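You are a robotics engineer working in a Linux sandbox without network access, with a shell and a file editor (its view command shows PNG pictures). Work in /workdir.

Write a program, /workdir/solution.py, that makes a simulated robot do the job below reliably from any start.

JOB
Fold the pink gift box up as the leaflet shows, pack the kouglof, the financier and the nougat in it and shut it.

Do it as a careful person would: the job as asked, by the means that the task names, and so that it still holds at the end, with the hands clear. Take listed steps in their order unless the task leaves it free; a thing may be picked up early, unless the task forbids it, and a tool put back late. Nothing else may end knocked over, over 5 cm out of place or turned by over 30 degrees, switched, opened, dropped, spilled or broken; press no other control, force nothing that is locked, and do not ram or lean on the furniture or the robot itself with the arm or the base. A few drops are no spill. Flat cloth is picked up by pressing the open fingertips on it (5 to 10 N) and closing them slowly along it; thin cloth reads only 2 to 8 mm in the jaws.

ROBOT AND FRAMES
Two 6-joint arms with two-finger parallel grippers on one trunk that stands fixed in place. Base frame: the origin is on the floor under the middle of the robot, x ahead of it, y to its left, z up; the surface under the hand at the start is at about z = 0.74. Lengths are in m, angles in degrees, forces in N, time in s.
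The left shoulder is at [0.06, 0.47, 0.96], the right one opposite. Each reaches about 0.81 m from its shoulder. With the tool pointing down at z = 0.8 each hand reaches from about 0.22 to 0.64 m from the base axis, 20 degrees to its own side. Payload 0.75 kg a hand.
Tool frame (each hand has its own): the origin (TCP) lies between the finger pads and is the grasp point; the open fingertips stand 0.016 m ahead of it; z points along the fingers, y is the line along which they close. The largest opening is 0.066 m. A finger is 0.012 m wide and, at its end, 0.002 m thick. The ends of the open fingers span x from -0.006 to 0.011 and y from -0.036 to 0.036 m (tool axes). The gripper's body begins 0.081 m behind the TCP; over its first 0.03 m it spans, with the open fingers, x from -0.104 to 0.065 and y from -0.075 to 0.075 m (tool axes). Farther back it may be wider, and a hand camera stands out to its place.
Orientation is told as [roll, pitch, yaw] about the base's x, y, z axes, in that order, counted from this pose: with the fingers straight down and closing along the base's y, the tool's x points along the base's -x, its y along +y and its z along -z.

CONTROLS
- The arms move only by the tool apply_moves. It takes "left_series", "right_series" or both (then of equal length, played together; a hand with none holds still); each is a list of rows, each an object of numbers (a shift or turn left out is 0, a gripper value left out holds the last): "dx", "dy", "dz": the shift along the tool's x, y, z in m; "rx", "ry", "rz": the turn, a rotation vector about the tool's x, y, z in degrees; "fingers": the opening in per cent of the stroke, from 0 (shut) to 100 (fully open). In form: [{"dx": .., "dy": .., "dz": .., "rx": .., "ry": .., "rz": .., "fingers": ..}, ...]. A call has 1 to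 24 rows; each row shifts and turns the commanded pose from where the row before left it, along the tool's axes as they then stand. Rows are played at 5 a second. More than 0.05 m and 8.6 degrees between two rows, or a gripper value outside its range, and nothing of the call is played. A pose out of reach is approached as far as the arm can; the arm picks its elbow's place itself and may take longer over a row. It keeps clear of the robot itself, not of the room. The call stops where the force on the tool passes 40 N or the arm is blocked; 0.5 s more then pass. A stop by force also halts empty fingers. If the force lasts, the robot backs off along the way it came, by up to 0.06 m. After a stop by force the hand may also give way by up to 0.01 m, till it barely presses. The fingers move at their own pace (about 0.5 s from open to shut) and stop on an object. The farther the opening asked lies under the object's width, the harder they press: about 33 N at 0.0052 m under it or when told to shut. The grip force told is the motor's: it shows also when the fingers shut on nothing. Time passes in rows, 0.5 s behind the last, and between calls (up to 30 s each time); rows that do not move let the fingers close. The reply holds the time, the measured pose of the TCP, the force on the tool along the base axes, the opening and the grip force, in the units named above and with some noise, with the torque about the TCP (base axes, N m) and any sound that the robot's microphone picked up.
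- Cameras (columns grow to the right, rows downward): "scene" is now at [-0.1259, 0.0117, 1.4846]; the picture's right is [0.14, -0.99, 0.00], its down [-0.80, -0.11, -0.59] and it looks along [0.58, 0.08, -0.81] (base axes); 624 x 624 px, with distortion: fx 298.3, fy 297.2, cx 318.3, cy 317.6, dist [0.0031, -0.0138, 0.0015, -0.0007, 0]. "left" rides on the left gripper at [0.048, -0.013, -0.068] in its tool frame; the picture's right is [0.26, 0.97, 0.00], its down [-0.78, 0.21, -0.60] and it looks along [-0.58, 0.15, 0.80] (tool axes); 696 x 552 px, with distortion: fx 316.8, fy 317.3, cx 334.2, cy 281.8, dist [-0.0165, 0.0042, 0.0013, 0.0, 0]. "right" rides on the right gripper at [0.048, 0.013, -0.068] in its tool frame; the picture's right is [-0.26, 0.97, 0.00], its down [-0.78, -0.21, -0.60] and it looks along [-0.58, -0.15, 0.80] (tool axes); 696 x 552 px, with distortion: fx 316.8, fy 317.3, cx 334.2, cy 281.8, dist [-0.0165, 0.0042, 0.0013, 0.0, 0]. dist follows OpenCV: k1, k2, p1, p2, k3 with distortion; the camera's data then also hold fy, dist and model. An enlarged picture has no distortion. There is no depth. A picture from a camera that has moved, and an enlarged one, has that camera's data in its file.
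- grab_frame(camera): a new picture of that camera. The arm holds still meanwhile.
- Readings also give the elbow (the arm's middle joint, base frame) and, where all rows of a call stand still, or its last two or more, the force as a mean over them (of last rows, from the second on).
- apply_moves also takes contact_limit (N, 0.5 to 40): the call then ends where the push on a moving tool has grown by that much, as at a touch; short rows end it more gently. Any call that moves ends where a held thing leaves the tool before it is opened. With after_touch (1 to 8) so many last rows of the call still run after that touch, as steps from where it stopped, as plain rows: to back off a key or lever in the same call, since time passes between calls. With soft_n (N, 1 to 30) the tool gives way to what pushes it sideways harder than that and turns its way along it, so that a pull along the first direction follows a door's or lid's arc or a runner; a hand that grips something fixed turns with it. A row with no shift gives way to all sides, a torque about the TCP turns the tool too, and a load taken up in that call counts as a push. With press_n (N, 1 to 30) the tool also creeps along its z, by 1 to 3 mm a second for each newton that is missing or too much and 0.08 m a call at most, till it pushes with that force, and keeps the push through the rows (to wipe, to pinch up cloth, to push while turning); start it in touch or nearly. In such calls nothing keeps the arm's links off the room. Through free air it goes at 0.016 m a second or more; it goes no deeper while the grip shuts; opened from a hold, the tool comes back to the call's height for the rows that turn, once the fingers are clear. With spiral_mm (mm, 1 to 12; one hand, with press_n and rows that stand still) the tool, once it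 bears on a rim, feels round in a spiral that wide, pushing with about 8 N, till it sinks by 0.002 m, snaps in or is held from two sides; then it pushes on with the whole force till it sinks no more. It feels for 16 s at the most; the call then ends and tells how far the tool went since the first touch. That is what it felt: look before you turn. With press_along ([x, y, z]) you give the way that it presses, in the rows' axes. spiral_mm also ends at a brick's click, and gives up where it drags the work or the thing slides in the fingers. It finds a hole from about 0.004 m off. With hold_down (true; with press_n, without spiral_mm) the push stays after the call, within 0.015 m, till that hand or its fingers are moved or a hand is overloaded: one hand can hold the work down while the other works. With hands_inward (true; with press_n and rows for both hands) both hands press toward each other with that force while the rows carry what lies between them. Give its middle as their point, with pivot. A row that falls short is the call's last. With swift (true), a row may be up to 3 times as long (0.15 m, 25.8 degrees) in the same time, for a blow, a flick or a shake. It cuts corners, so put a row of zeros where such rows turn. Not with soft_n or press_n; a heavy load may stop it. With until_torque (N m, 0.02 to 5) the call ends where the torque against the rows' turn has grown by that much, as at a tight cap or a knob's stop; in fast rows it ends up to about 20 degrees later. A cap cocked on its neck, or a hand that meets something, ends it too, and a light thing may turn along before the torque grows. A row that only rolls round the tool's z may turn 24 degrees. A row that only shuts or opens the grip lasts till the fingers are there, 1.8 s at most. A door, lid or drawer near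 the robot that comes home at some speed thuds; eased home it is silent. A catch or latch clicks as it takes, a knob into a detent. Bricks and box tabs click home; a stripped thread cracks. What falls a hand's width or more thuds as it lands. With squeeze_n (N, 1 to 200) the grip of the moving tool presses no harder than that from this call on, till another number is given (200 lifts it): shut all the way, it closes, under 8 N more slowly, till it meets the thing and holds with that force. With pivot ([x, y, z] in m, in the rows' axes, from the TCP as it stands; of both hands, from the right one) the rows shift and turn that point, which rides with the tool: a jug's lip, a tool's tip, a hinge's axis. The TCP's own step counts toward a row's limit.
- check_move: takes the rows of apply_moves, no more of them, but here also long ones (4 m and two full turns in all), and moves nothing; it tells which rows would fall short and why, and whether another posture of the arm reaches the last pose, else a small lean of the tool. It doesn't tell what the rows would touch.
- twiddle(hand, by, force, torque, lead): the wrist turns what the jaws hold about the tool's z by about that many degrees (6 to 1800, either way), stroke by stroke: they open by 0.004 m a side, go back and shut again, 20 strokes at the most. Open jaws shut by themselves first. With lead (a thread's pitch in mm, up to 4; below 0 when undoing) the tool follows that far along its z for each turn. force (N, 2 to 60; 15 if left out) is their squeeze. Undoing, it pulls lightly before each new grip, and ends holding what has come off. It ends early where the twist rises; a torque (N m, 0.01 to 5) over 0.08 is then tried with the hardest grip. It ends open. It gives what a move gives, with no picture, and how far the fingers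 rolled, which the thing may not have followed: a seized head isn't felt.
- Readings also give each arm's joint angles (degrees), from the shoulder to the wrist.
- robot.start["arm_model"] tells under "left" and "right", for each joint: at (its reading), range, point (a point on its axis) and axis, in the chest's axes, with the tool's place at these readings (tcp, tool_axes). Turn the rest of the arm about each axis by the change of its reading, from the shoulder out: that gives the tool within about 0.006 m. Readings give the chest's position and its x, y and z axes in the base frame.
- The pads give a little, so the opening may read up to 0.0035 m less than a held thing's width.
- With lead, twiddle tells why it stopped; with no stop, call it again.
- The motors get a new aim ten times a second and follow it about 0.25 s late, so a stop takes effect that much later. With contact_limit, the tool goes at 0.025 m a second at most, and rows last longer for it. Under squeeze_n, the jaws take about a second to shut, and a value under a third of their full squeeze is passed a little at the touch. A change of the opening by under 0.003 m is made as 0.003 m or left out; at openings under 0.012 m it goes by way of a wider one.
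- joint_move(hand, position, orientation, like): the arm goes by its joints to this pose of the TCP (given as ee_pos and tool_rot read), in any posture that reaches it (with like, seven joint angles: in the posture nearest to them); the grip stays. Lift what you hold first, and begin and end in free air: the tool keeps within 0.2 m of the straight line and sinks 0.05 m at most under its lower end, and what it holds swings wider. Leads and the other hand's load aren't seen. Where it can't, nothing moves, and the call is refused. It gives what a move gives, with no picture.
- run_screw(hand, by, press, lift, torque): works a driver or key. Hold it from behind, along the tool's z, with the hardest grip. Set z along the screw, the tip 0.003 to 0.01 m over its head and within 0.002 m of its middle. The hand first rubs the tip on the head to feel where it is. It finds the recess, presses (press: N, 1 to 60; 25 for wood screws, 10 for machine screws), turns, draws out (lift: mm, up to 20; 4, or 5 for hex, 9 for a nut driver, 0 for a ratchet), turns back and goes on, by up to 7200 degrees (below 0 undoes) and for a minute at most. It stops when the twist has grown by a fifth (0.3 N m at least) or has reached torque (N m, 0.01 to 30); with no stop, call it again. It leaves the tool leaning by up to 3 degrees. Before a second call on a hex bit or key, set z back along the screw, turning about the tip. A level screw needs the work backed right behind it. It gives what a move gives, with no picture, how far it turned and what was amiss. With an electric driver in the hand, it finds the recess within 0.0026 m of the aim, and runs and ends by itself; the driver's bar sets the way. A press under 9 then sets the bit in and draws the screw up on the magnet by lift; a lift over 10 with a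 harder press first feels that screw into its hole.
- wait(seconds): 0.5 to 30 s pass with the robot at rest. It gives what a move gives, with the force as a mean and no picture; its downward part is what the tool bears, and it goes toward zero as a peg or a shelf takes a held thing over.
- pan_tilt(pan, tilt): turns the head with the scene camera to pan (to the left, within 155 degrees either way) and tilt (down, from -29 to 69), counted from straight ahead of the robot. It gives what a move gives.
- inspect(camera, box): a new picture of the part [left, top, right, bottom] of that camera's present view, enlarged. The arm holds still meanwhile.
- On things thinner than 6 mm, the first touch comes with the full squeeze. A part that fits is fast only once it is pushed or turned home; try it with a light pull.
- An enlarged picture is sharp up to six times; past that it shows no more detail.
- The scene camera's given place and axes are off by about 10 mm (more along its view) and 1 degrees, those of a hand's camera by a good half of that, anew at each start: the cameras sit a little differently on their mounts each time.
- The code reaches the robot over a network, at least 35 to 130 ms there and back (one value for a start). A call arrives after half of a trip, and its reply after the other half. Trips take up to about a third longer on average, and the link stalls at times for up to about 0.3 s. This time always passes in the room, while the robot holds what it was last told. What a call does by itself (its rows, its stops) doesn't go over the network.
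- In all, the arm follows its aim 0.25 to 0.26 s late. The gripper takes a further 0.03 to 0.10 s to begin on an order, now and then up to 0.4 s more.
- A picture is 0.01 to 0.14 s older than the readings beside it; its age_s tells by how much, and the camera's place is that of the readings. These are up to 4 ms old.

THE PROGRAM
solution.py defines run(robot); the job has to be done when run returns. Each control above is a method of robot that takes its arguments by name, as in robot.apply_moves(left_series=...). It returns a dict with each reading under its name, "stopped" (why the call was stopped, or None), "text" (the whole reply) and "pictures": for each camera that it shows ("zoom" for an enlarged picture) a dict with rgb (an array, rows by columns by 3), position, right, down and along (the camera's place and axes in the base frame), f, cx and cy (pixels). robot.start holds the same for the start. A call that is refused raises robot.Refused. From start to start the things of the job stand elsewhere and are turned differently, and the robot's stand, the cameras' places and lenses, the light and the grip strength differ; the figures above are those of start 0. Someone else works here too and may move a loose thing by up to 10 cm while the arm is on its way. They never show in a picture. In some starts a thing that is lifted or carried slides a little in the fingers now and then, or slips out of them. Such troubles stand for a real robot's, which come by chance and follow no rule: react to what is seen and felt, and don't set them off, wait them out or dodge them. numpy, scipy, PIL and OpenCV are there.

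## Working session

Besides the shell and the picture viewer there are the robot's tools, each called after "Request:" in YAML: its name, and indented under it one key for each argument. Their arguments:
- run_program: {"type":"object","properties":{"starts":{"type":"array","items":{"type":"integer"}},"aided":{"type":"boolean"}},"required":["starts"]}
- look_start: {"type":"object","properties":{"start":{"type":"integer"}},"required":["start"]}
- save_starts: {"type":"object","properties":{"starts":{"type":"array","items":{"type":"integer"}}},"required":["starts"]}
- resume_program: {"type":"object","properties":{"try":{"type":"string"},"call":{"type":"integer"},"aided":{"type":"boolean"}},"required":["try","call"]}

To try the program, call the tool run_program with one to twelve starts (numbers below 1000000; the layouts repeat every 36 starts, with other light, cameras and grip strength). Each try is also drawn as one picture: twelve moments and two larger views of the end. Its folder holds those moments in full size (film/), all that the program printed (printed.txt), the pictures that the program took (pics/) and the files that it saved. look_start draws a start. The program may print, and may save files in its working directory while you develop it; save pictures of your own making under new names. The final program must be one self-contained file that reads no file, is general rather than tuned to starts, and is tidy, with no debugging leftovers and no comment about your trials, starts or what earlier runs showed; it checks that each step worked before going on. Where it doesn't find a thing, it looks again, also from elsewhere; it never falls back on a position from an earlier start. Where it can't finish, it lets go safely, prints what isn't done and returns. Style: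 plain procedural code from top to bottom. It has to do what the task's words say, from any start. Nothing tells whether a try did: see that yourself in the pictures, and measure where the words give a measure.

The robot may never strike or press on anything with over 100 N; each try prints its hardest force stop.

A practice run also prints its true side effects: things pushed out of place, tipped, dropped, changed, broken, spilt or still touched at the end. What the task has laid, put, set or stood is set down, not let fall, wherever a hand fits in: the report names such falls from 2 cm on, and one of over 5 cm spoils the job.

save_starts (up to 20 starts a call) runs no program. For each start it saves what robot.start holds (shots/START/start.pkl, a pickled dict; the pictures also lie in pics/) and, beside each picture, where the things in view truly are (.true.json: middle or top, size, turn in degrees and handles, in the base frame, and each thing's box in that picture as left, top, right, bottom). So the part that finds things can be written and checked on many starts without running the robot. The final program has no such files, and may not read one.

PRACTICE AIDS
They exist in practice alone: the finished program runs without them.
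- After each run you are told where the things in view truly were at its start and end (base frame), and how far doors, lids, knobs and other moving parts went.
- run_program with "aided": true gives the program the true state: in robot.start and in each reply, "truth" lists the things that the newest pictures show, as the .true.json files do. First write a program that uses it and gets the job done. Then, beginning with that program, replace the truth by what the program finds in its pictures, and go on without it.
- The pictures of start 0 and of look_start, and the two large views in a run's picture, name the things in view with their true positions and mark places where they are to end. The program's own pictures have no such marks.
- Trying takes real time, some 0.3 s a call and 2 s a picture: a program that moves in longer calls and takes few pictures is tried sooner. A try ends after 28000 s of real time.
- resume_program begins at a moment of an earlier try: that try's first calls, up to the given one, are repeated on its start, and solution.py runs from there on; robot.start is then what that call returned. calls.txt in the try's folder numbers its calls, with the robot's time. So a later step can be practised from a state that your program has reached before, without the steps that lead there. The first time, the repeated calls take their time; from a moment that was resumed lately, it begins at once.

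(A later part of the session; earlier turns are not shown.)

```bash
cd /workdir/src; cat bz_things.py c_cal.py cy_station.py cz_room.py
```

```text
# ---------------------------------------------------------------- the other things on the table

CAKES = {"financier": vec(56, 28, 18), "kouglof": vec(46, 46, 23), "nougat": vec(32, 32, 21)}
DISH_TOP = TABLE + 4


def top_view(view, image, centre, reach, cell):
    """A level square about `centre` as an image shows it; its columns grow with x, its rows with y."""
    grid = cell * np.arange(-(reach // cell), reach // cell + 1)
    points = centre + np.dstack([*np.meshgrid(grid, grid), np.zeros((len(grid),) * 2)])
    return sample(image, project(view, points)), points


def rectangle(centre, length, width, yaw):
    return centre + np.array([(1, 1, 0), (1, -1, 0), (-1, -1, 0), (-1, 1, 0)]) * (length / 2, width / 2, 0) @ turn(Z, yaw).T


def slopes(image, blur):
    smooth = cv2.GaussianBlur(image.astype(np.float32), (0, 0), blur)
    return np.dstack(np.gradient(smooth))


def cake_pattern(name, yaw, cell):
    """The edges of a cake's top."""
    half = int(44 / cell)
    if name == "kouglof":
        radius = cell * np.hypot(*np.mgrid[-half:half + 1, -half:half + 1])
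        shape = np.interp(radius, (5, 8, 15, 21), (-1.5, 1, 1, 0))
    else:
        shape = silhouette([rectangle(0, *(CAKES[name][:2] - 1), yaw)[:, :2] / cell + half], (2 * half + 1,) * 2)
    edges = slopes(shape, 1)
    return edges / np.linalg.norm(edges, axis=2).sum()


def match_cake(view, name, near, reach):
    """The cake in a picture, within `reach` of a place: how well it matches (up to 1), its foot and its yaw."""
    height, cell = CAKES[name][2], 1 if reach < 60 else 2
    rgb, points = top_view(view, view.rgb, near + Z * height, reach + 44, cell)
    red, green, blue = np.moveaxis(np.log(rgb + 25), -1, 0)
    edges = slopes(4 * (green - red) if name == "financier" else np.minimum(green, blue), 1.2 / cell) / cell
    edges /= np.maximum(np.linalg.norm(edges, axis=2, keepdims=True), 0.025)
    found, half = [], int(44 / cell)
    for yaw in range(0, {"financier": 180, "kouglof": 1, "nougat": 90}[name], 3 * cell):
        _, best, _, (i, j) = cv2.minMaxLoc(cv2.matchTemplate(edges, cake_pattern(name, yaw, cell), cv2.TM_CCORR))
        found.append(SimpleNamespace(quality=best, foot=points[j + half, i + half] - Z * height, yaw=yaw))
    return max(found, key=lambda cake: cake.quality)


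def largest_patch(mask, points):
    """The table points of a mask's largest connected part, thin lines left out."""
    count, labels, stats, _ = cv2.connectedComponentsWithStats(cv2.morphologyEx(np.uint8(mask), cv2.MORPH_OPEN, np.ones((5, 5))))
    return points[labels == 1 + np.argmax(stats[1:, cv2.CC_STAT_AREA])] if count > 1 else np.zeros((0, 3))


def filled(centre, length, width, yaw, spacing=12):
    """Points that cover a level rectangle."""
    sides = [np.linspace(-size / 2, size / 2, 2 + int(size / spacing)) for size in (length, width)]
    return centre + np.array(list(itertools.product(*sides, [0]))) @ turn(Z, yaw).T


def bounding_rectangle(points, height):
    centre, size, yaw = cv2.minAreaRect(points[:, :2].astype(np.float32))
    return vec(*centre, TABLE + height), *size, yaw


def survey_table():
    """Find the dish, the slate and the leaflet, which the box and the hands have to keep clear of."""
    for _ in range(3):
        view = state.overview = photograph("scene")
        layers, points = top_view(view, np.dstack([view.rgb, view.colours[..., 0]]), vec(450, 100, TABLE), 560, 3)
        red, green, blue = np.moveaxis(np.log(layers[..., :3] + 8), -1, 0)
        x, y = points[..., 0], points[..., 1]
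        table = (x > 215) & (x < 740)
        tint = blue - green + 0.5 * (red - green)
        dish = largest_patch(table & (y < 150) & (tint < np.median(tint[table]) - 0.22) & (red > np.median(red[table]) - 0.3), points)
        if len(dish) * 9 > 12000:
            break
    else:
        raise Trouble("the cake dish is not in sight")
    centre, length, width, yaw = bounding_rectangle(dish, 5)
    state.dish = np.r_[filled(centre, length + 4, width + 4, yaw), filled(centre + 20 * Z, length - 50, width - 50, yaw)]
    state.fixtures = np.zeros((0, 3))
    slate = largest_patch((x > 290) & (x < 660) & (y > 300) & (red < np.median(red[table]) - 0.3), points)
    if len(slate):
        slate = slate[slate[:, 1] < slate[:, 1].min() + 50]
        state.fixtures = filled(vec(slate[:, 0].mean() - 10, slate[:, 1].min() + 40, TABLE + 5), 310, 84, 0)
    blank = silhouette([(c[:, :2] - points[0, 0, :2]) / 3 for c in corners(state.box)], x.shape)
    drawings = (layers[..., 3] > 0.9) & (x > 500) & (y > -200) & (y < slate[:, 1].min(initial=600) - 30)
    drawings &= ~cv2.dilate(blank, np.ones((7, 7))).astype(bool)
    drawings = points[cv2.erode(np.uint8(drawings), np.ones((9, 9))) > 0]
    state.leaflet = drawings[:, 0].min() - 28 if len(drawings) else 700
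    across = drawings[drawings[:, 0] < state.leaflet + 140, 1] if len(drawings) else vec(0, 300)
    sheet = [(state.leaflet + 0.2 * z, y, TABLE + z) for y in np.arange(across.min() - 40, across.max() + 50, 15)
             for z in range(0, 281, 20)]
    state.fixtures = np.r_[state.fixtures, sheet]
    state.obstacles = np.r_[state.fixtures, state.dish]


def support(view, box):
    """How much of the outline that should be in sight a picture bears out, up to 1."""
    _, strength, hidden = edge_profiles(view, *expected_edges(view, box)[1:], 2)
    return np.sum(strength.max(1, initial=0) > 0.35) / (8 + np.sum(1 - hidden.max(1, initial=0)))


def look(loose=None, *alternatives):
    """Bring the box's model up to date.

    `loose` gives the range of each hinge that may have turned far, each alternative other angles that hinges may have taken.
    """
    def read(*guesses):
        view = close_up(np.vstack([outline for guess in guesses for outline in corners(guess)]), 60)
        boxes = [read_box(view, guess, loose or {})[0] for guess in guesses]
        quality, box = max(((support(view, box), box) for box in boxes), key=lambda reading: reading[0])
        again = read_box(view, box, loose or {})[0] if quality < 0.75 else box
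        return max((quality, box), (support(view, again) - 0.03, again), key=lambda reading: reading[0])

    quality, box = read(state.box, *[{**state.box, **angles} for angles in alternatives])
    if quality < 0.65:
        overview = photograph("scene")
        moved = [search(overview, guess, 130, range(-40, 41, 4))[0] for guess in (state.box, box)]
        quality, box = max((quality + 0.05, box), read(*moved), key=lambda reading: reading[0])
    if quality < 0.25:
        raise Trouble("the box is not in sight")
    state.box, state.support = box, quality


# ---------------------------------------------------------------- calibration

MOUNT_SPREAD = {"scene": vec(1, 1, 1, 8, 8, 12), "left": vec(0.6, 0.6, 0.6, 4, 4, 6), "right": vec(0.6, 0.6, 0.6, 4, 4, 6)}
OFFSET_SPREAD = vec(1.5, 1.5, 1.5, 3, 3, 3)


def park_key(hand):
    return key((270, 430 * HANDS[hand], 985), TOOL_DOWN, OPEN)


def find_blank():
    """Look for the flat blank on the whole table."""
    for _ in range(3):
        state.overview = photograph("scene")
        box, quality = search(state.overview, flat_box(360, 160, -90), 260, range(-180, 180, 4))
        if quality > 0.3:
            return box
    raise Trouble("the flat box is not in sight")


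def survey_poses(hand, count):
    """Poses, as unlike as may be, from which a hand's camera looks down on the blank."""
    far = max(540, max(c[:, 0].max() for c in corners(state.box)) - 20)
    found = []
    for (u, v), height, azimuth, tilt, spin in itertools.product(
            ((-130, 50), (0, 110), (130, 50), (-150, -30), (150, -30)), (95, 165), range(0, 360, 45), (12, 30, 46), range(0, 360, 45)):
        axes = tool_axes(direction(azimuth, tilt), direction(spin, 90))
        look = axes @ unit((-0.3, 0, 0.95))
        if look[2] > -0.78:
            continue
        pose = at(u, v, 0) + look * height / look[2], axes
        wrist = pose[0] - axes @ WRIST_TO_TIPS
        q = inverse(hand, pose)
        if (reachable(hand, pose, 14) and abs(q[3]) < 95 and q[4] > 25 and pose[0][0] > 235
                and max(wrist[0], pose[0][0] + 60) + 50 < far and np.linalg.norm(wrist - shoulder(hand)) > 260):
            found.append(q)
    if len(found) < 3 * count:
        raise Trouble("the %s hand cannot look at the blank" % hand)
    found = np.array(found)
    scaled = found / (25, 35, 60, 35, 35, 90)
    picked = [np.argmin(np.abs(scaled - np.median(scaled, axis=0)).sum(1))]
    while len(picked) < count:
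        picked.append(np.argmax(np.linalg.norm(scaled[:, None] - scaled[picked], axis=2).min(1)))
    return [forward(hand, q) for q in sorted(found[picked], key=lambda q: q[5] + q[3] / 2)]


def adjust(shots):
    """Fit the joints' offsets, the cameras' mounts and the blank's place to all edges seen so far."""
    cameras, boxes = list(state.mounts), list({id(box): box for _, box, _ in shots}.values())
    spread = np.r_[np.concatenate([MOUNT_SPREAD[c] for c in cameras]), OFFSET_SPREAD, OFFSET_SPREAD,
                   np.tile((30, 30, 4), len(boxes))]
    starts = [vec(box["x"], box["y"], box["yaw"]) for box in boxes]

    def apply(x):
        state.mounts = dict(zip(cameras, x[:18].reshape(3, 6)))
        for hand, offset in zip(HANDS, x[18:30].reshape(2, 6)):
            state.arms[hand].offset = offset
        for box, start, change in zip(boxes, starts, x[30:].reshape(-1, 3)):
            box["x"], box["y"], box["yaw"] = start + change
        for view, _, _ in shots:
            view.pose = camera_pose(view)

    def errors(x):
        apply(x)
        return np.concatenate([edge_errors(*shot) for shot in shots])

    rough = least_squares(lambda x: np.r_[errors(x * spread) / 3, x], np.zeros(len(spread)), loss="soft_l1",
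                          max_nfev=25).x
    apply(least_squares(lambda x: np.r_[errors(x * spread) / 1.5, x / 2], rough, loss="cauchy", max_nfev=25).x * spread)


def survey_shot(view, box):
    """Match one picture with the flat blank, though its camera's place is known only roughly."""
    told = view.pose
    seen, _ = search(view, box, 70, range(-12, 13, 2))
    back = turn(Z, box["yaw"] - seen["yaw"])
    view.pose = back @ (told[0] - (seen["x"], seen["y"], 0)) + (box["x"], box["y"], 0), back @ told[1]
    edges = fit_camera(view, box, (24, 14, 8, 4, 3))
    view.pose = told
    return edges and (view, box, edges)


def calibrate(hand):
    """Learn where the hand really is from how its camera sees the flat blank."""
    for _ in range(3):
        box = state.box = find_blank()
        shots = [survey_shot(close_up(np.vstack(corners(box))), box)]
        for pose in survey_poses(hand, 8):
            play({hand: swing(hand, key(*pose, OPEN)) + [key(*pose, OPEN)]})
            shots.append(survey_shot(photograph(hand), box))
        play({hand: swing(hand, park_key(hand))})
        shots = [shot for shot in shots if shot]
        if len(shots) > 4 and spread_of(place(find_blank()) - place(box)) < 17:
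            break
    else:
        raise Trouble("the %s hand's camera does not make out the flat box" % hand)
    state.shots += shots
    commanded = {name: inverse(name, arm.aim) - arm.offset for name, arm in state.arms.items()}
    adjust(state.shots)
    state.box, state.overview.pose = dict(box), camera_pose(state.overview)
    for name, arm in state.arms.items():
        arm.joints = commanded[name] + arm.offset
        arm.aim = forward(name, arm.joints)


def begin(robot):
    state.robot, state.reading, state.shots = robot, robot.start, []
    state.carrying, state.holds, state.clicks, state.station = False, {}, 0, None
    state.arms = {hand: new_arm(hand) for hand in HANDS}
    state.mounts = {camera: np.zeros(6) for camera in MOUNT_SPREAD}
    play({hand: swing(hand, park_key(hand)) for hand in HANDS})
    call("pan_tilt", pan=10, tilt=53)


# ---------------------------------------------------------------- room for the box

def place(box=None):
    return vec(*[(box or state.box)[name] for name in ("x", "y", "yaw")])


def spread_of(change):
    """How far a change of place moves the box's ends."""
    return np.hypot(*change[:2]) + 2.5 * abs(change[2])


def clearances(places):
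    """For each place, how far the low parts of the box would be from the other things."""
    points = border({**state.box, "x": 0, "y": 0, "yaw": 0}, 2000 * Z)[0][::2]
    low = points[points[:, 2] < TABLE + 28] @ (1, 1j, 0)
    places = np.asarray(places)
    moved = low * np.exp(1j * np.radians(places[:, 2:])) + places @ [[1], [1j], [0]]
    ground = cKDTree(state.obstacles[state.obstacles[:, 2] < TABLE + 10, :2])
    return np.minimum(ground.query(np.dstack([moved.real, moved.imag]), distance_upper_bound=30)[0].min(1), 30)


def station(wish, weights, brink=65):
    """The place (x, y, yaw) nearest to the wished one at which the box lies clear of the other things.

    Its middle keeps `brink` behind where the blank first lay, since the table may end there.
    """
    changes = np.array(list(itertools.product(range(-40, 61, 10), range(-80, 221, 10), range(-15, 16, 5))))
    places = wish + changes
    costs = (np.linalg.norm(changes * weights, axis=1) + 30 * np.maximum(16 - clearances(places), 0)
             + 5 * np.maximum(min(wish[0], state.front_edge + brink) - places[:, 0], 0))
    return places[np.argmin(costs)]


def route(goal):
    """Places along a short way from the box's present place to `goal` that passes the other things."""
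    start, routes = place(), []
    least = min(14, clearances([start])[0])
    for dx, dy, share in itertools.product((0, -25, 25, -50, 50), (0, -25, 25, -50, 50, 90), (0.5, 0.1, 0.9)):
        via = start + (goal - start) * (0.5, 0.5, share) + (dx, dy, 0)
        way = np.r_[np.linspace(start, via, 7), np.linspace(via, goal, 7)[1:]]
        cost = np.hypot(dx, dy) + 20 * abs(share - 0.5) + 15 * np.sum(np.maximum(least - clearances(way), 0))
        routes.append((cost, len(routes), way))
    return min(routes)[2]


def carried(waypoint, start, end):
    """A waypoint as it moves with the box from one place to another."""
    rotation = turn(Z, end[2] - start[2])
    return key(vec(*end[:2], 0) + rotation @ (waypoint.pose[0] - (*start[:2], 0)), rotation @ waypoint.pose[1],
               waypoint.opening, waypoint.push)


# ---------------------------------------------------------------- room for the hands

HAND_BLOCKS = np.array([((-34, -75, -116), (27, 75, -97)), ((-108, -21, -151), (-34, 21, -112)),
                        ((28, -23, -100), (66, 23, -60)), ((-35, -35, -250), (35, 35, -116)),
                        ((-25, -30, -97), (22, 30, -60))], float)
HAND_POINTS = np.concatenate([list(itertools.product(*[np.linspace(a, b, 2 + int((b - a) / 22)) for a, b in zip(*block)]))
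                              for block in HAND_BLOCKS] + [[(0, 0, -depth) for depth in range(20, 60, 10)]])
PLATFORM = vec(170, 833)  # the front and the top of the robot's stand


def panel_points(number, panel, spacing=9):
    outline = panel.outline[:, :2].astype(np.float32)
    grid = itertools.product(*[np.arange(low + 4, high, spacing) for low, high in zip(outline.min(0), outline.max(0))])
    inside = [(u, v, CARD / 2) for u, v in grid if cv2.pointPolygonTest(outline, (float(u), float(v)), False) > 0]
    return np.array(inside + list(BORDER_POINT[BORDER_PANEL == number]))


PANEL_POINTS = {name: panel_points(number, panel) for number, (name, panel) in enumerate(PANELS.items())}


def box_points(folds=None, ignore=()):
    placed = placements({**state.box, **(folds or {})})
    return np.concatenate([PANEL_POINTS[name] @ axes.T + shift for name, (axes, shift) in placed.items()
                           if name not in ignore])


def hand_points(pose):
    return pose[0] + HAND_POINTS @ pose[1].T


def distance_to_hand(waypoint, points, tips=0):
    """How near the points come to the hand, leaving out the fingers' last `tips` mm."""
    local = (points - waypoint.pose[0]) @ waypoint.pose[1]
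    local = local[np.sum((local + 120 * Z) ** 2, axis=1) < 170 ** 2]
    depth, opening = -local[:, 2], OPEN if waypoint.opening is None else waypoint.opening
    taper = np.clip(depth, 0, 71)
    fingers = np.column_stack([np.abs(local[:, 0] + taper / 20) - TIP_HALF_WIDTH - 0.31 * taper,
                               np.abs(np.abs(local[:, 1]) - opening / 2 - 1 - taper / 5) - 1 - taper / 5,
                               np.maximum(tips - depth, depth - 97)])
    outside = np.concatenate([np.maximum(HAND_BLOCKS[:4, :1] - local, local - HAND_BLOCKS[:4, 1:]), [fingers]])
    return np.min(np.linalg.norm(np.maximum(outside, 0), axis=2) + np.minimum(outside.max(2), 0), initial=40)


def distance_to_cake(waypoint, points):
    """How near the points come to a cake in the fingers."""
    if not state.carrying:
        return np.inf
    apart = points - waypoint.pose[0]
    return np.maximum(np.hypot(*apart.T[:2]) - 34, np.abs(apart[:, 2] - 7) - 12).min()


def margins(hand, waypoint, cloud, tips):
    """What is left to the joints' limits and to all that the hand might hit; 15 is ample."""
    q = np.nan_to_num(inverse(hand, waypoint.pose) - state.arms[hand].offset, nan=-200)
    body = hand_points(waypoint.pose)
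    other = hand_points(state.arms["left" if hand == "right" else "right"].aim)
    room = np.r_[np.minimum(q - JOINT_LOW, JOINT_HIGH - q) * (1, 2, 1, 1, 1, 1),
                 np.maximum(body[:, 0] - PLATFORM[0], body[:, 2] - PLATFORM[1]).min() - 8,
                 body[:, 2].min() - TABLE - 5,
                 distance_to_hand(waypoint, state.obstacles, tips) - 6]
    if cloud is None:
        return room
    return np.r_[room, distance_to_hand(waypoint, other) - 12,
                 min(distance_to_hand(waypoint, cloud, tips) * 1.2, distance_to_cake(waypoint, cloud))]


def strain(hand, waypoints, cloud, tips=22):
    """Zero for waypoints with ample room; it grows as they come near a limit or a thing."""
    least = np.min([margins(hand, waypoint, cloud, tips) for waypoint in waypoints], axis=0)
    jumps = np.diff([inverse(hand, waypoint.pose) for waypoint in waypoints], axis=0)
    return (np.sum(np.maximum(15 - least, 0) ** 2)
            + 1000 * (np.any(least[:6] < (0, 0, 0, 40, 6, 0)) or np.any(np.abs(jumps) > 140)))


def easiest(hand, plan, *choices, ignore=(), folds=None, moving=False):
    """The choices for which plan(*choices) gives the waypoints with the most room; earlier ones are preferred.

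    With `moving`, the box goes along with the hand from the second waypoint on.
    """
    def cost(waypoints):
        if moving:
            return strain(hand, waypoints[:2], cloud) + strain(hand, waypoints[2:], None)
        return strain(hand, waypoints, cloud)

    cloud = box_points(folds, ignore)
    options = list(itertools.product(*choices))
    strains = [cost(plan(*option)) + 8 * rank / len(options) for rank, option in enumerate(options)]
    return options[int(np.argmin(strains))]


def travel(hand, goal):
    """Go to a waypoint through free air, over or around whatever is in the way."""
    start, cloud, routes = here(hand), box_points(), []
    for rise, toward, bow in ((0, 0, 0), (0, 40, 0), (0, 0, 60), (0, 0, 120), (40, 0, 0), (40, 0, 100), (50, 50, 0),
                              (100, 0, 0), (100, 100, 0), (150, 60, 0), (170, 170, 0), (230, 0, 0)):
        top = max(start.pose[0][2], goal.pose[0][2]) + rise
        way = [key(k.pose[0] + Z * (top - k.pose[0][2]) * (rise > 0) + vec(-0.3, 0.4 * HANDS[hand], 0) * toward
                   * (k.pose[0][0] > 300), k.pose[1], goal.opening) for k in (start, goal)]
        if bow:
            point, axes = forward(hand, np.nan_to_num(inverse(hand, way[0].pose) + inverse(hand, way[1].pose)) / 2)
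            way.insert(1, key((point[0] - bow, point[1], top), axes, goal.opening))
        if all(reachable(hand, k.pose) for k in (*way, goal)):
            rows = [row for a, b in zip([start] + way, way + [goal]) for row in joint_rows(hand, a, b)] or [goal]
            routes.append((strain(hand, rows, cloud, 0) + 2 * len(rows), len(routes), rows))
    if not routes:
        raise Trouble("the %s arm does not reach %s" % (hand, np.round(goal.pose[0])))
    play({hand: min(routes)[2]})
```

```bash
cd /workdir/src; cat d_ops.py; sed -n 1,200p e_fold.py
```

```text
# ---------------------------------------------------------------- touching the box

TIP_HALF_WIDTH = 6.25


def stance(azimuth, tilt, camera):
    """Tool axes in the box frame: the shaft leans by `tilt` toward `azimuth`, and the camera is toward the azimuth `camera`."""
    shaft = along(*direction(azimuth, tilt))
    return tool_axes(shaft, np.cross(-shaft, along(*direction(camera, 90))))


def backed(goal, length=0, height=0):
    """The waypoint drawn back along the tool and lifted."""
    return key(goal.pose[0] - goal.pose[1][:, 2] * length + Z * height, goal.pose[1], goal.opening)


def arrive(hand, goal, length=0, height=90):
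    """Go to a waypoint at the box; unless the box is held, see first that it is still in its place."""
    travel(hand, backed(goal, length, height))
    if not state.holds:
        before = place()
        look()
        if spread_of(place() - before) > 10:
            raise Trouble("the box has been moved")
    move(hand, goal, step=20)
    settle(hand)


def lean(hand, newtons, drop=0):
    """Make the fingertips press down with this force."""
    arm = state.arms[hand]
    for _ in range(6):
        move(hand, key(arm.aim[0] - Z * drop, arm.aim[1], None, Z * (2 - newtons)), step=4)
        missing = newtons - (force(hand)[2] - arm.idle)
        if -0.3 * newtons < missing < 0.2 * newtons:
            return
        drop = 3 if missing > 0.8 * newtons else missing / 9
    if missing > 0.5 * newtons:
        raise Trouble("the %s hand finds no hold" % hand)


def insist(hand, limit=12):
    """Push harder until the hand, held back by the card, has come to its waypoint."""
    arm = state.arms[hand]
    (point, axes), push, extra = arm.aim, arm.push, 0
    for _ in range(3):
        short = (point - actual(hand)[0]) @ unit(push)
        if short < 1 or extra == limit:
            return
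        extra = min(limit, extra + 1.2 * short)
        move(hand, key(point + extra * unit(push), axes, None, push), step=4)


def touching(point, axes):
    """The waypoint at which the shut fingertips just touch a point from above."""
    return key(point + Z * TIP_HALF_WIDTH * abs(axes[2, 0]), axes, 0)


def press(hand, touch, newtons):
    """Set the shut fingertips down and lean on them."""
    arrive(hand, backed(touch, 0, 8), 70, 10)
    state.arms[hand].idle = force(hand)[2]
    state.holds[hand] = None
    lean(hand, newtons, 8)


def clear_hands():
    """Let go of the box and take both hands aside."""
    for hand in list(state.holds):
        move(hand, backed(here(hand), 0, 14), step=7)
        del state.holds[hand]
        move(hand, backed(here(hand), 65, 15))
    for hand in sorted(HANDS, key=lambda hand: -state.arms[hand].aim[0][2]):
        if distance(state.arms[hand].aim, park_key(hand).pose, 10, 10) > 1:
            travel(hand, park_key(hand))


def hold(hand, u, v, newtons, *stances, ignore=()):
    """Press the box on the table at a point of its floor, so that the other hand can work."""
    if state.holds.get(hand) == (u, v):
        return
    clear_hands()
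    look()

    def plan(*how):
        touch = touching(at(u, v, CARD), stance(*how))
        return [backed(touch, 0, 3), backed(touch, 70, 18)]

    press(hand, touching(at(u, v, CARD), stance(*easiest(hand, plan, *stances, ignore=ignore))), newtons)
    state.holds[hand] = u, v
    look()


def drag(way):
    """Slide the box along a way under the fingertips that press on it."""
    way = np.concatenate([np.linspace(a, b, 2 + int(spread_of(b - a) / 11))[1:] for a, b in zip(way, way[1:])])
    paths = {}
    for hand in state.holds:
        arm = state.arms[hand]
        start, load = key((*actual(hand)[0][:2], arm.aim[0][2]), arm.aim[1], 0), arm.push * Z
        track = [start] + [carried(start, place(), stop) for stop in way]
        paths[hand] = [key(*b.pose, 0, load - 0.48 * load[2] * unit(b.pose[0] - a.pose[0] + 1e-6 * X))
                       for a, b in zip(track, track[1:])]
        paths[hand] += [paths[hand][-1], key(*track[-1].pose, 0, load)]
    play(paths)
    state.box.update(zip(("x", "y", "yaw"), way[-1]))
    look()


def slide(goal, spots):
    """Slide the box to a new place; `spots` gives, for each hand that is to press on it, the points (u, v) to choose from."""
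    clear_hands()
    look()
    way = route(goal)
    for hand, points in spots.items():
        def touch(point, azimuth, tilt, camera):
            return touching(at(*point, CARD), stance(azimuth if hand == "right" else 180 - azimuth, tilt, camera))

        def plan(*how):
            return [backed(touch(*how), 70, 18)] + [carried(backed(touch(*how), 0, 3), place(), stop) for stop in way[::4]]

        tilts = (30, 40, 20, 46) if hand == "right" else (15, 25, 5)
        press(hand, touch(*easiest(hand, plan, points, (-20, 10, -45, 35), tilts, (-90, 90), moving=True)), 22)
    look()
    drag(np.r_[[place()], way[1:]])
    if len(spots) > 1 and spread_of(goal - place()) > 22:
        drag(np.array([place(), goal]))
    clear_hands()
    look()


def crease_frame(name, offset, camera, side=0, spin=0):
    """A function that gives waypoints in a plane across the crease between the floor and a wall.

    It takes a point (outward, up) from the crease, the elevation of the hand's shaft
    over the outward direction, and which tip is there: -1 inner, 1 outer, 0 both.
    The shaft leans out of that plane by `side`, toward the side where the camera is.
    """
    panel = PANELS[name]
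    outward, aside = along(*panel.outward), along(*direction(camera, 90))
    origin = at(*(panel.hinge[:2] + np.abs(panel.outward[1::-1]) * offset), CARD / 2)
    sign = np.sign(tool_axes(Z, outward)[:, 0] @ aside)

    def waypoint(place, elevation, opening, tip=0, push=(0, 0), width=None):
        shaft = outward * cos(elevation) + Z * sin(elevation)
        across = outward * sin(elevation) - Z * cos(elevation)
        point = (origin + outward * place[0] + Z * place[1] - across * tip * (width or opening) / 2
                 + shaft * TIP_HALF_WIDTH * abs(sin(side)))
        return key(point, tool_axes(shaft * cos(side) + aside * sin(side), sign * across) @ turn(Z, spin), opening,
                   outward * push[0] + Z * push[1])

    return waypoint


def polar(radius, angle):
    return radius * vec(cos(angle), sin(angle))


def steps(start, end, size):
    return np.linspace(start, end, math.ceil(abs(end - start) / size) + 1)[1:]


def chain_point(*links):
    """The end of a chain of panels, each given by its length and its angle to the one before."""
    return sum(polar(length, angle) for (length, _), angle in zip(links, np.cumsum([a for _, a in links])))


def rest(seconds):
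    call("wait", seconds=seconds)


# ---------------------------------------------------------------- folding

LID_PARTS = ("lid", "flap", "left wing", "right wing")


def level(hand, w, reach):
    """Press both open fingertips down, the outer one on the table; return the elevation and depth at which both bear."""
    def outer_share():
        axis = np.cross(w((1, 0), 90, 0).pose[0] - w((0, 0), 90, 0).pose[0], Z)
        return 1000 * np.array(state.reading[hand + "_moment"]) @ axis / (OPEN / 2)

    arrive(hand, w((reach, 8), 86, OPEN, 1))
    idle, depth = outer_share(), -2
    move(hand, *[w((reach, 0.5), 86, OPEN, 1, (0, -n)) for n in (0, 3, 6, 9, 12, 14, 16, 18)], step=3)
    for elevation in np.arange(86, 91, 0.5):
        move(hand, w((reach, -1.5 - depth), elevation, OPEN, 1, (0, -20)), step=3)
        if outer_share() - idle < -0.4 * force(hand)[2] < -6:
            break
        depth += np.clip((23 - force(hand)[2]) / 4, 0, 2) - (force(hand)[2] > 32)
    return elevation, depth


def scoop(hand, w, hinge, width, top, squeeze=18):
    """Pinch a flat panel between its edge and the card behind its crease, and tip it up."""
    heel = hinge + width + 5 - OPEN
    span = hinge + width - heel
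    elevation, depth = level(hand, w, heel + OPEN)
    move(hand, *[w((heel, 1.5 - depth), elevation, span - 12, -1, (0, -21), span)] * 4, step=2, squeeze_n=squeeze)
    for elevation in np.arange(94, 91 + top, 4):
        move(hand, w((heel, 2 - depth), elevation, span - 14, -1, (0, -21), span - 2), angle=3)
        if gap(hand) < span - 12:
            break
        depth += np.clip((24 - force(hand)[2]) / 8, -1, 1)
    else:
        rest(4)
    held = gap(hand)
    move(hand, w((heel, 2), elevation, held, -1), w((heel, 9), elevation, OPEN, -1, width=held), squeeze_n=200)
    move(hand, w((heel, 30), elevation, OPEN, -1), w((heel, 50), 90, OPEN, -1))


def tip_up(hand, name, frame, hinge, width, top=40):
    """Scoop a flat panel so that its edge stays off the table; `frame` gives the crease's frame."""
    scoop(hand, crease_frame(*frame), hinge, width, top)
    state.box[name] = 20
    look({name: (0, 36)})


def lift_lid():
    """Hook the flap's edge, pinch the lid and swing it up, which sets the back wall well off the table."""
    w, flap = crease_frame("back", 0, 180), state.box["flap"]
    edge = chain_point((157.5, 0), (51.8, flap))

    def hooked(share):
        elevation = 78 - 25 * share
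        tip = chain_point((57.8, 28 * share), (99.7, 20 * share), (51.8, flap + 6 * share))
        return w(tip - polar(edge[1] + 8 * share, elevation), elevation, OPEN, 1, (-2, 0.5))

    def pinched(back, lid, opening, newtons=0, reach=83, tip=0):
        point = chain_point((57.8, back), (reach, lid)) + polar(1.5 * tip, back + lid - 90)
        return w(point, back + lid, opening, tip, polar(newtons, back + lid + 90))

    arrive("left", w((edge[0] + 10, 4), 78, OPEN, 1), 0, 45)
    move("left", w((edge[0] + 8, 0), 78, OPEN, 1), w((edge[0] - 4, 0), 78, OPEN, 1, (-2, 0)), step=4)
    move("left", *[hooked(share) for share in steps(0, 1, 0.05)])
    move("left", pinched(28, 20, OPEN, 2, 113, 1), pinched(28, 20, OPEN, 2, 83, 1), step=8)
    move("left", pinched(28, 20, 3, 0, 83, 1), *[pinched(28, 20, 0)] * 3)
    if gap("left") < 0.8:
        raise Trouble("the lid is not between the fingers")
    move("left", *[pinched(back, lid, 0, newtons, 97) for back, lid, newtons in ((60, 14, 3), (80, 12, 4), (100, 10, 5))],
         step=12, angle=5)
    rest(4)
    move("left", pinched(75, 5, 0, 1, 97), pinched(50, 4, 0, 0, 97), step=20)
    move("left", pinched(50, 4, 50, 0, 97), w(polar(228, 52), 62, 50))
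    state.box.update(back=48, lid=5)
    look({"back": (0, 75), "lid": (-15, 30), "flap": (0, 36)})


def overfold_back():
    """Reach in behind the lid, down to the back wall, and push that wall over."""
    w, back = crease_frame("back", 0, 180), max(state.box["back"], 46)
    entry = min(48, state.box["back"] + 0.7 * state.box["lid"] - 4)

    def behind(radius, angle, elevation, newtons=0, frame=w):
        return frame(polar(radius, angle) + polar(3.5, angle - 90), elevation, 45, -1, polar(newtons, angle + 90))

    def plan(offset, elevation):
        aside = crease_frame("back", offset, 180)
        return [behind(228, entry + 4, elevation + 2, 0, aside), behind(226, entry, elevation, 0, aside),
                behind(192, entry, elevation - 2, 0, aside), behind(165, 62, 60, 1), behind(135, 74, 56, 2)]

    keys = plan(*easiest("left", plan, (0, -30), (64, 70, 76), ignore=LID_PARTS))
    travel("left", keys[0])
    move("left", *keys[1:], behind(110, 78, 52, 2), w(polar(57.8, back) + (9, 28), 52, 40, -1), step=20)
    move("left", w(polar(57.8, back) + (5, 5), 52, 40, -1), behind(47, back + 10, 54, 3), step=6)
    move("left", *[behind(46, a, np.interp(a, (60, 95, 147), (55, 58, 63)), np.interp(a, (60, 95, 147), (4, 5, 12)))
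                   for a in steps(back + 10, 147, 5)], step=5)
    insist("left")
    rest(11)
    move("left", behind(50, 120, 60, 3), behind(50, 95, 58), behind(55, 75, 55), step=10)
    move("left", backed(here("left"), 130))
    state.box.update({"back": 86, "lid": -24, "flap": 14, "left back ear": -21, "right back ear": -21})
    look({"back": (30, 100), "lid": (-45, 15), "flap": (-10, 36), "left back ear": (-45, 0), "right back ear": (-45, 0)})


def fold_front():
    """Hook the front wall's edge with the outer finger and fold the wall over."""
    start = state.box["front"]

    def plan(offset, side):
        w = crease_frame("front", offset, 0, side)

        def hooked(angle):
            depth = np.interp(angle, (20, 50), (start, 15))
            tip = polar(57.3, angle) - polar(depth, 78) if angle < 78 else polar(57.3 - depth, angle)
            return w(tip + polar(1.5, angle - 90), np.interp(angle, (90, 145), (78, 66)),
                     np.interp(angle, (50, 90), (OPEN, 40)), 1,
                     polar(np.interp(angle, (20, 45, 90, 147), (3, 4, 6, 9)), max(angle, 55) + 90))

        entry = [w((66, 5), 78, OPEN, 1), w((64, 0), 78, OPEN, 1, (0, -1)), w((52, 0), 78, OPEN, 1, (-2, 0))]
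        return (entry if start < 40 else [hooked(start - 20)] * 3) + [hooked(angle) for angle in steps(start, 147, 4)]

    keys = plan(*easiest("left", lambda *how: plan(*how)[::4], (55, 45, 35), (-8, 0, -16, 8, -24), ignore=["front"]))
    arrive("left", keys[0], 0, 70)
    move("left", *keys[1:3], step=3)
    move("left", *keys[3:], step=5)
    insist("left")
    rest(11)
    move("left", *[key(*k.pose, k.opening) for k in keys[-2:-18:-3]])
    move("left", backed(here("left"), 40))
    state.box.update({"front": 87, "left front ear": -14, "right front ear": -14})
    look({"front": (0, 100)})


def fold_ear(hand, wall):
    """Poke an ear round into the box with the shut fingertips."""
    name, out, front = hand + " " + wall + " ear", -HANDS[hand], 1 if wall == "front" else -1
    start = state.box[name]

    def behind(angle, how, clear=0, newtons=0):
        axes, shift = placements({**state.box, name: angle})[name]
        azimuth, swerve, tilt, camera = how
        azimuth = front * (swerve * angle / 140 - azimuth)
        return key(shift + axes @ vec(out * 141, -front * 70, -4 - clear),
                   stance(azimuth if out > 0 else 180 - azimuth, tilt, camera), 0, axes[:, 2] * newtons)

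    how = easiest(hand, lambda *how: [behind(start, how, 17)] + [behind(angle, how) for angle in (50, 100, 140)],
                  (25, 10, -5), (25, 50, 0), (38, 30, 46, 20), range(0, 360, 45), ignore=[name])
    arrive(hand, behind(start, how, 17), 60, 0)
    move(hand, *[behind(a, how, 0, np.interp(a, (0, 140), (1, 3))) for a in steps(start, 140, 8)], step=6)
    rest(9)
    move(hand, *[behind(a, how) for a in steps(140, 85, 12)], behind(80, how, 8))
    move(hand, backed(here(hand), 60))
    state.box[name] = 85
    look({wall: (55, 100), name: (-30, 115)})


def side_frame(hand, plan, spins=(0,)):
    """The frame across a side wall's crease in which the hand has most room for plan(frame)."""
    def frame(camera, lean, spin):
        return crease_frame(hand + " outer", -4 - lean / 3, camera, -lean * np.sign(camera), spin)

    strip = [hand + part for part in (" outer", " top", " inner", " front ear", " back ear")]
    return frame(*easiest(hand, lambda *how: plan(frame(*how)), (90, -90), (8, 0, 16, 24, -8), spins, ignore=strip))


def raise_side(hand):
    """Hook the side strip's end with the outer finger and bend the strip up."""
    edge = chain_point((65, 0), (55.8, state.box[hand + " inner"]))[0]

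    def plan(w):
        return [w((edge + 9, 4), 66, OPEN, 1), w((edge + 7, 0), 66, OPEN, 1), w((edge - 9, 0), 66, OPEN, 1, (-2, 0))] + [
            w(polar(radius, angle), 66 - angle / 6, np.interp(angle, (35, 80), (OPEN, 45)), 1, polar(3, max(angle, 50) + 90))
            for radius, angle in ((104, 8), (95, 20), (85, 35), (76, 50), (72, 65), (72, 80), (72, 91))]

    w = side_frame(hand, plan)
    keys = plan(w)
    arrive(hand, keys[0], 0, 60)
    move(hand, *keys[1:], step=6)
    rest(5)
    move(hand, w(polar(72, 70), 53, 45, 1), w(polar(80, 42), 55, 45, 1), step=10)
    move(hand, backed(here(hand), 70))
    state.box.update({hand + " outer": 38, hand + " top": 1, hand + " inner": 38})
    look({hand + " outer": (0, 60), hand + " inner": (0, 70)})


def square_wall(hand, wall):
    """Pinch an ear and use it as a lever to stand its sagging wall upright."""
    name, out, front = hand + " " + wall + " ear", -HANDS[hand], 1 if wall == "front" else -1
    start = state.box[wall]

    def spot(angle):
        axes, shift = placements({**state.box, wall: angle})[name]
        return shift + axes @ vec(out * 134, -front * 78, CARD / 2), axes

    def plan(slant, sign):
        def pinched(angle, opening, newtons=0):
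            point, axes = spot(angle)
            return key(point, tool_axes(axes @ vec(out * sin(slant), -front * cos(slant), 0), sign * axes[:, 2]), opening,
```

```bash
cd /workdir/src; sed -n 200,400p e_fold.py; cat f_pack.py
```

```text
            return key(point, tool_axes(axes @ vec(out * sin(slant), -front * cos(slant), 0), sign * axes[:, 2]), opening,
                       newtons * unit(spot(angle + 1)[0] - point))

        return [backed(pinched(start, 30), 55), pinched(start, 30), pinched(95, 0, 13), pinched(88, 0), pinched(88, 24)]

    keys = plan(*easiest(hand, plan, (20, 10, 30, 0, 45), (1, -1), ignore=[name]))
    arrive(hand, keys[0], 0, 20)
    move(hand, keys[1], step=15)
    grip(hand, 15)
    move(hand, keys[2], keys[2], step=3, angle=4)
    rest(8)
    move(hand, *keys[3:], keys[4], backed(keys[4], 70), step=15, squeeze_n=200)
    state.box[wall] = 87
    look({wall: (70, 95)})


def crease_top(hand):
    """Stand a side wall up, and fold its narrow top down with the ends of the shut fingers."""
    outer, top = state.box[hand + " outer"], state.box[hand + " top"]

    def plan(w):
        def behind(angle, newtons):
            return w(polar(np.interp(angle, (outer, 92), (63, 68.5)), angle) - polar(6.25, 136), 46, 0, 0, polar(newtons, angle + 90))

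        def pressed(angle, wall, elevation, newtons, heading):
            ridge = chain_point((58.1, wall), (6.9, max(top, angle)))
            return w(ridge + polar(1.6, elevation), elevation, 0, 0, polar(newtons, heading))

        return [behind(outer - 12, 0), *[behind(angle, 3) for angle in np.linspace(outer, 92, 4)],
                *[pressed(*how) for how in ((0, 90, 46, 10, 220), (15, 90, 46, 22, 222), (35, 90, 55, 25, 232),
                                            (55, 90, 68, 24, 252), (70, 88, 80, 24, 268), (92, 87, 92, 27, 270))]]

    w = side_frame(hand, plan, (90, -90, 60, -60))
    keys = plan(w)
    arrive(hand, keys[0], 50, 0)
    move(hand, *keys[1:5], step=6)
    settle(hand, 1.2, along(1, 0, 0))
    move(hand, *[k for k in keys[5:-1] for _ in range(2)], step=3, angle=3)
    settle(hand, 1.5, Z)
    move(hand, keys[-1], keys[-1], step=3, angle=3)
    insist(hand, 4)
    rest(6)
    move(hand, w((-3, 63), 90, 0), w((10, 100), 80, 0), step=10)
    state.box.update({hand + " outer": 53, hand + " top": 53})
    look({hand + " outer": (20, 85), hand + " top": (0, 80)})


def roll_over(hand):
    """Roll a side wall's inner half over the ears, squeeze it until its tab is over the slot, and stroke it down."""
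    def plan(w):
        def rolled(angle, reach, elevation):
            tip = vec(-6, 59) + polar(reach, angle) + polar(1.5, angle - 90)
            return w(tip, elevation, (1 - tip[0]) / sin(elevation), -1, polar(3, angle + 90) - (4, 0))

        rolling = [w((62, 30), 42, OPEN, 1), *[w(polar(48, a), 42, OPEN, 1, polar(2.5, a + 90)) for a in (48, 68)],
                   w((1, 46), 46, 60, 1, (-4, 0)),
                   *[rolled(*how) for how in ((180, 28, 55), (200, 28, 60), (220, 30, 68), (235, 34, 79), (245, 42, 88))]]
        return (rolling if state.box[hand + " outer"] < 80 else [w((-3.5, 70), 90, 36)]) + [w((1.5, 11), 90, 28, 1, (-2, 0))]

    w = side_frame(hand, plan)
    keys = plan(w)
    arrive(hand, keys[0], 50, 0)
    move(hand, *keys[1:], step=5, angle=4)
    move(hand, *[w((1.5, 11), 90, opening, 1, (0, 1)) for opening in (20, 14, 10) for _ in range(3)],
         *[w((-3.5, 11), 90, 0)] * 4, squeeze_n=20)
    move(hand, *[w((-3.5, 11), 90, 0)] * 4, *[w((-3.5, 7), 90, 0, 0, (0, -12))] * 7, step=1.5, squeeze_n=5)
    move(hand, w((-3.5, 7), 90, 14), w((-3.5, 7), 90, 26), w((-3.5, 80), 90, 26), w((10, 110), 80, 26), squeeze_n=200)
    parts = [hand + part for part in (" outer", " top", " inner")]
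    state.box.update(zip(parts, (90, 80, 99)))
    look({parts[0]: (40, 92)}, dict(zip(parts, (52, 46, 68))))


def click_home(hand):
    """Press on a side wall's top until its tab is in the slot."""
    def plan(w):
        return [w((-6, 72), 86, 0), w((-6, 62), 86, 0), *[w((-6, 58), 86, 0, 0, (0, -n)) for n in (8, 16, 22, 22)]]

    w = side_frame(hand, plan, (90, -90, 60, -60))
    keys = plan(w)
    arrive(hand, keys[0], 30, 0)
    move(hand, *keys[1:], step=3)
    move(hand, keys[1], w((0, 100), 80, 0), step=12)
    state.box.update({hand + " top": 86, hand + " inner": 93})
    look({hand + " outer": (40, 92)})


def wing_frame(hand, slant, sign):
    """A function that gives waypoints at a wing's crease, for a hand that slants from that crease by `slant`.

    It takes the front fingertip's place (outward, forward), the angle by which the jaws are turned
    forward about the crease, and the opening.
    """
    out = -HANDS[hand]
    axes, shift = placements(state.box)["lid"]
    origin, outward, upward, ahead = shift + axes @ vec(out * 97.3, 168, CARD / 2), out * axes[:, 0], axes[:, 1], axes[:, 2]

    def waypoint(place, angle, opening, push=(0, 0)):
        along_jaws, across = outward * cos(angle) + ahead * sin(angle), ahead * cos(angle) - outward * sin(angle)
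        return key(origin + outward * place[0] + ahead * place[1] - across * opening / 2,
                   tool_axes(along_jaws * sin(slant) + upward * cos(slant), sign * across), opening,
                   outward * push[0] + ahead * push[1])

    return waypoint


def bend_wing(hand):
    """Take a wing of the lid loosely between the fingers and turn it forward, as far as the arm reaches."""
    start = state.box[hand + " wing"]

    def plan(top, *how):
        w = wing_frame(hand, *how)

        def straddled(angle, opening):
            return w(polar(16, angle) + polar(opening / 2, angle + 90), angle, opening)

        return [straddled(start, 44), *[straddled(angle, 8) for angle in (start, *steps(start, top, 12))],
                straddled(0.7 * top, 8), straddled(0.57 * top, 30)]

    how = easiest(hand, plan, (92, 80), (45, 35, 60), (1, -1), ignore=[hand + " wing"])
    keys = plan(*how)
    arrive(hand, keys[0], 60, 0)
    move(hand, *keys[1:-2], step=8)
    rest(2)
    move(hand, *keys[-2:], backed(keys[-1], 60))
    state.box[hand + " wing"] = 0.6 * (how[0] - 17)
    look({hand + " wing": (0, 80)})


def pinch_wing(hand):
    """Roll a bent wing over onto the lid and pinch it there, so that it stays folded."""
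    start = state.box[hand + " wing"]

    def plan(*how):
        w = wing_frame(hand, *how)

        def rolled(angle, reach):
            tip = polar(reach, angle) + polar(1.5, angle - 90) + (4, 0)
            return w(tip, 0, tip[1] + 2.5, polar(3, angle + 90) * (1, 0))

        return [w((58, 10), 0, 14), w((38, 12), 0, 14.5), rolled(start, 33),
                *[rolled(angle, 35) for angle in steps(start, 160, 15)], w((-32, 1), 0, 2)]

    keys = plan(*easiest(hand, plan, (60, 50, 70, 40), (1, -1), ignore=[hand + " wing", "lid"]))
    arrive(hand, keys[0], 40, 0)
    move(hand, *keys[1:6], step=6)
    move(hand, *keys[6:], step=6, squeeze_n=12)
    rest(8)
    move(hand, *[key(*k.pose, k.opening) for k in keys[-2:-8:-1]], backed(keys[-7], 70), squeeze_n=200)
    state.box[hand + " wing"] = 100
    look({hand + " wing": (0, 125)})


def bend_flap(hand):
    """Take the lid's flap loosely between the fingers and turn it forward."""
    lid, start = state.box["back"] + state.box["lid"], state.box["flap"]

    def plan(offset, camera, side):
        w = crease_frame("back", offset, camera, side)

        def straddled(leaning, angle, opening):
            return w(vec(0, 57.8) + chain_point((99.7, leaning), (16, angle)), leaning + angle, opening)

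        return [straddled(lid, start, 44), straddled(lid, start, 8),
                *[straddled(np.interp(angle, (start, 75), (lid, 42)), angle, 8) for angle in steps(start, 108, 12)],
                straddled(55, 72, 8), straddled(62, 58, 30)]

    keys = plan(*easiest(hand, plan, (10, -20, -50), (180, 0), (0, 15, -15), ignore=LID_PARTS))
    arrive(hand, keys[0], 60, 0)
    move(hand, *keys[1:6], step=8)
    move(hand, *keys[6:-2], step=8)
    rest(2)
    move(hand, *keys[-2:], backed(keys[-1], 60))
    state.box.update(lid=-25, flap=47)
    look({"lid": (-50, 10), "flap": (0, 80)})


# ---------------------------------------------------------------- carrying, packing and shutting

PLACES = {"financier": (-53, 11), "kouglof": (-2, 13), "nougat": (51, 15)}
LIKENESS = {"financier": 0.8, "kouglof": 0.6, "nougat": 0.84}


def grip(hand, newtons):
    """Shut the fingers gently until they hold what is between them."""
    state.arms[hand].opening = 0
    move(hand, *[here(hand)] * 4, squeeze_n=newtons)


def carry(goal):
    """Pinch the front wall and slide the box to a new place."""
    clear_hands()
    look()
    way = route(goal)

    def plan(u, tilt, camera):
        pinch = key(at(u, -51.5 - 32 * cos(state.box["front"]), 32), stance(180, tilt, camera), 0)
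        return [backed(pinch, 0, 55)] + [carried(pinch, place(), stop) for stop in way[::2]]

    keys = plan(*easiest("left", plan, (-40, 40), (0, 15), (180, 0), ignore=["front"], moving=True))[1:]
    arrive("left", key(*keys[0].pose, 34), 0, 55)
    grip("left", 12)
    if gap("left") < 0.8:
        raise Trouble("the front wall is not between the fingers")
    move("left", *keys[1:], keys[-1], step=12, angle=4)
    state.box.update(zip(("x", "y", "yaw"), goal))
    move("left", *[key(*keys[-1].pose, 24)] * 2, key(keys[-1].pose[0] + Z * 70, keys[-1].pose[1], 24), squeeze_n=200)
    clear_hands()
    look()


def inside_box(foot):
    """Whether a cake's foot is on the box's floor."""
    u, v, _ = (foot - at(0, 0, 0)) @ turn(Z, state.box["yaw"])
    return abs(u) < 95 and abs(v) < 48


def find_cake(name):
    """Look for a cake with the head camera: where it was last seen, on the dish, and then all around."""
    centre = state.dish.mean(0)
    last = state.cakes[name].foot if name in state.cakes else centre
    around = [(vec(x, y, 0), 120) for x in (340, 540) for y in (-300, -100, 100, 300)]
    for near, reach in ((last, 110), (centre, 130), (at(0, 0, 0), 120), *around):
        near = vec(*near[:2], DISH_TOP)
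        view = close_up(rectangle(near, 2 * reach, 2 * reach, 0), 40)
        cake = match_cake(view, name, match_cake(view, name, near, reach).foot, 8)
        if cake.quality > LIKENESS[name]:
            state.cakes[name] = cake
            return cake
    raise Trouble("the %s is not in sight" % name)


def cake_points(name):
    cake, (length, width, height) = state.cakes[name], CAKES[name]
    points = np.concatenate([filled(cake.foot + Z * z, length, width, cake.yaw, 6) for z in (height / 2, height)])
    return points[np.hypot(*(points - cake.foot).T[:2]) < (24 if name == "kouglof" else 40)]


def cake_key(foot, azimuth, tilt, flip, opening):
    """The waypoint at which the fingers are around a cake that stands on `foot`."""
    shaft = direction(azimuth, tilt)
    return key(foot + Z * (4 + TIP_HALF_WIDTH * sin(tilt)) - 7 * shaft * (1, 1, 0),
               tool_axes(shaft, flip * direction(azimuth + 90, 90)), opening)


def plan_cake(name):
    """The waypoints at the cake and at its place in the box that leave the hand most room."""
    cake, width, cloud = state.cakes[name], CAKES[name][1], box_points()
    others = np.concatenate([cake_points(other) for other in state.cakes if other != name] + [np.zeros((0, 3))])

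    def best(point, azimuths, tilt, flip, openings):
        keys = [cake_key(point, azimuth, tilt, flip, min(OPEN, width + more)) for azimuth in azimuths for more in openings]
        costs = [strain("right", [k, backed(k, 0, 35), backed(k, 0, 70)], cloud, 12)
                 + 8 * max(0, 5 - distance_to_hand(k, others)) ** 2 - k.opening for k in keys]
        return min(costs), keys[int(np.argmin(costs))]

    grips = cake.yaw + np.arange(0, 360, {"financier": 180, "kouglof": 30, "nougat": 90}[name])
    options = [(a + b + tilt / 2, taken, given) for tilt in range(6, 39, 4) for flip in (1, -1)
               for a, taken in [best(cake.foot, grips, tilt, flip, (20, 14, 9))]
               for b, given in [best(at(*PLACES[name], CARD + 1), state.box["yaw"] + vec(-90, -80, -100, -70), tilt, flip, (7,))]]
    return min(options, key=lambda option: option[0])[1:]


def hover_over(name):
    """Bring the right hand over a cake, going by its own camera; return the waypoints for taking and for giving."""
    for _ in range(3):
        taken, given = plan_cake(name)
        travel("right", backed(key(*taken.pose, OPEN), 0, 50))
        settle("right")
        view, planned = photograph("right"), state.cakes[name]
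        for other, known in state.cakes.items():
            near = match_cake(view, other, known.foot, 14)
            far = match_cake(view, other, match_cake(view, other, known.foot, 110).foot, 8)
            cake = near if near.quality > far.quality - 0.1 else far
            if cake.quality > LIKENESS[other] - 0.12 * (cake is near):
                state.cakes[other] = cake
        if state.cakes[name] is planned:
            raise Trouble("the %s is not under the hand" % name)
        if np.linalg.norm(state.cakes[name].foot - planned.foot) < 15:
            return plan_cake(name)
    raise Trouble("the %s does not keep its place" % name)


def pack(name):
    """Take a cake and set it down in the box."""
    hand, width = "right", CAKES[name][1]
    taken, given = hover_over(name)
    travel(hand, backed(taken, 0, 35))
    settle(hand)
    move(hand, taken, step=12)
    settle(hand)
    move(hand, *[key(*taken.pose, width + 8)] * 2)
    grip(hand, 2.5)
    if gap(hand) < width - 8:
        raise Trouble("the %s is not between the fingers" % name)
    state.carrying = True
    move(hand, backed(here(hand), 0, 45), step=12)
    travel(hand, backed(key(*given.pose, 0), 0, 76))
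    settle(hand)
    move(hand, backed(key(*given.pose, 0), 0, 8), step=12)
    settle(hand)
    move(hand, key(*given.pose), step=4)
    state.carrying = False
    move(hand, given, given, given, backed(given, 0, 76), step=15, squeeze_n=200)
    state.cakes[name].foot = at(*PLACES[name], CARD + 1)


def hold_wall():
    """Press the box on the table at the top of its right wall, clear of the lid's way."""
    if state.holds.get("right") == "wall":
        return
    clear_hands()
    look()
    point = at(100, -15, 61)
    how = easiest("right", lambda *how: [key(point + Z * 5, stance(*how), 0)], (0, -15), (50, 56, 44), (0, 180),
                  folds={"lid": 20}, ignore=["right top", "right outer", "right inner", "right wing"])
    press("right", touching(point, stance(*how)), 20)
    state.holds["right"] = "wall"
    look()


def shut_lid():
    """Bring the lid down by its flap, which the front fingertip steers in behind the front wall."""
    lid, flap = state.box["back"] + state.box["lid"] - 90, state.box["flap"]

    def plan(offset, side, camera):
        w = crease_frame("back", offset, 180, side, camera)

        def on_flap(lid, flap, elevation, newtons=0, clear=0):
            point = vec(0, 57.8) + chain_point((99.7, 90 + lid), (36, flap)) + polar(1.5 + clear, lid + flap)
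            return w(point, elevation, 60, -1, polar(newtons, 265 + lid))

        def on_lid(lid, reach, newtons):
            return w(vec(0, 57.8) + polar(reach, 90 + lid) + polar(1.5, lid), 92, 60, 1, (0, -newtons))

        way = ((0, flap + 12, 80, 2), (15, 88, 82, 5), (30, 106, 85, 6), (45, 117, 88, 7))
        return [on_flap(lid, flap, 80, 0, 6), *[on_flap(*how) for how in way if how[0] > lid],
                on_flap(55, 122, 92, 8), on_flap(60, 121, 95, 8), on_flap(65, 117, 97, 8),
                on_lid(74, 44, 7), on_lid(82, 48, 8), on_lid(89, 49, 8)]

    keys = plan(*easiest("left", plan, (50, 40, 30), (8, 0, 16), (180, 0), ignore=[*LID_PARTS, "front"]))
    arrive("left", keys[0], 50, 0)
    move("left", *keys[1:-5], step=6)
    move("left", *keys[-5:-2], step=4)
    move("right", backed(here("right"), 20, 6), backed(here("right"), 60, 20), step=8)
    state.holds.clear()
    move("left", *keys[-2:], keys[-1], step=4)
    move("left", backed(here("left"), 0, 40), step=10)
    state.box.update(lid=88, flap=92)
    clear_hands()
    look({"lid": (0, 93)})


def press_lid():
    """Press the lid home at its front edge."""
    def touch(*how):
        return touching(at(0, -38, 60), stance(*how))

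    press("left", touch(*easiest("left", lambda *how: [backed(touch(*how), 0, 3)], (180,), (8, 16), (180, 0, 90))), 10)
    rest(3)
    clear_hands()
    look({"lid": (0, 93)})
```

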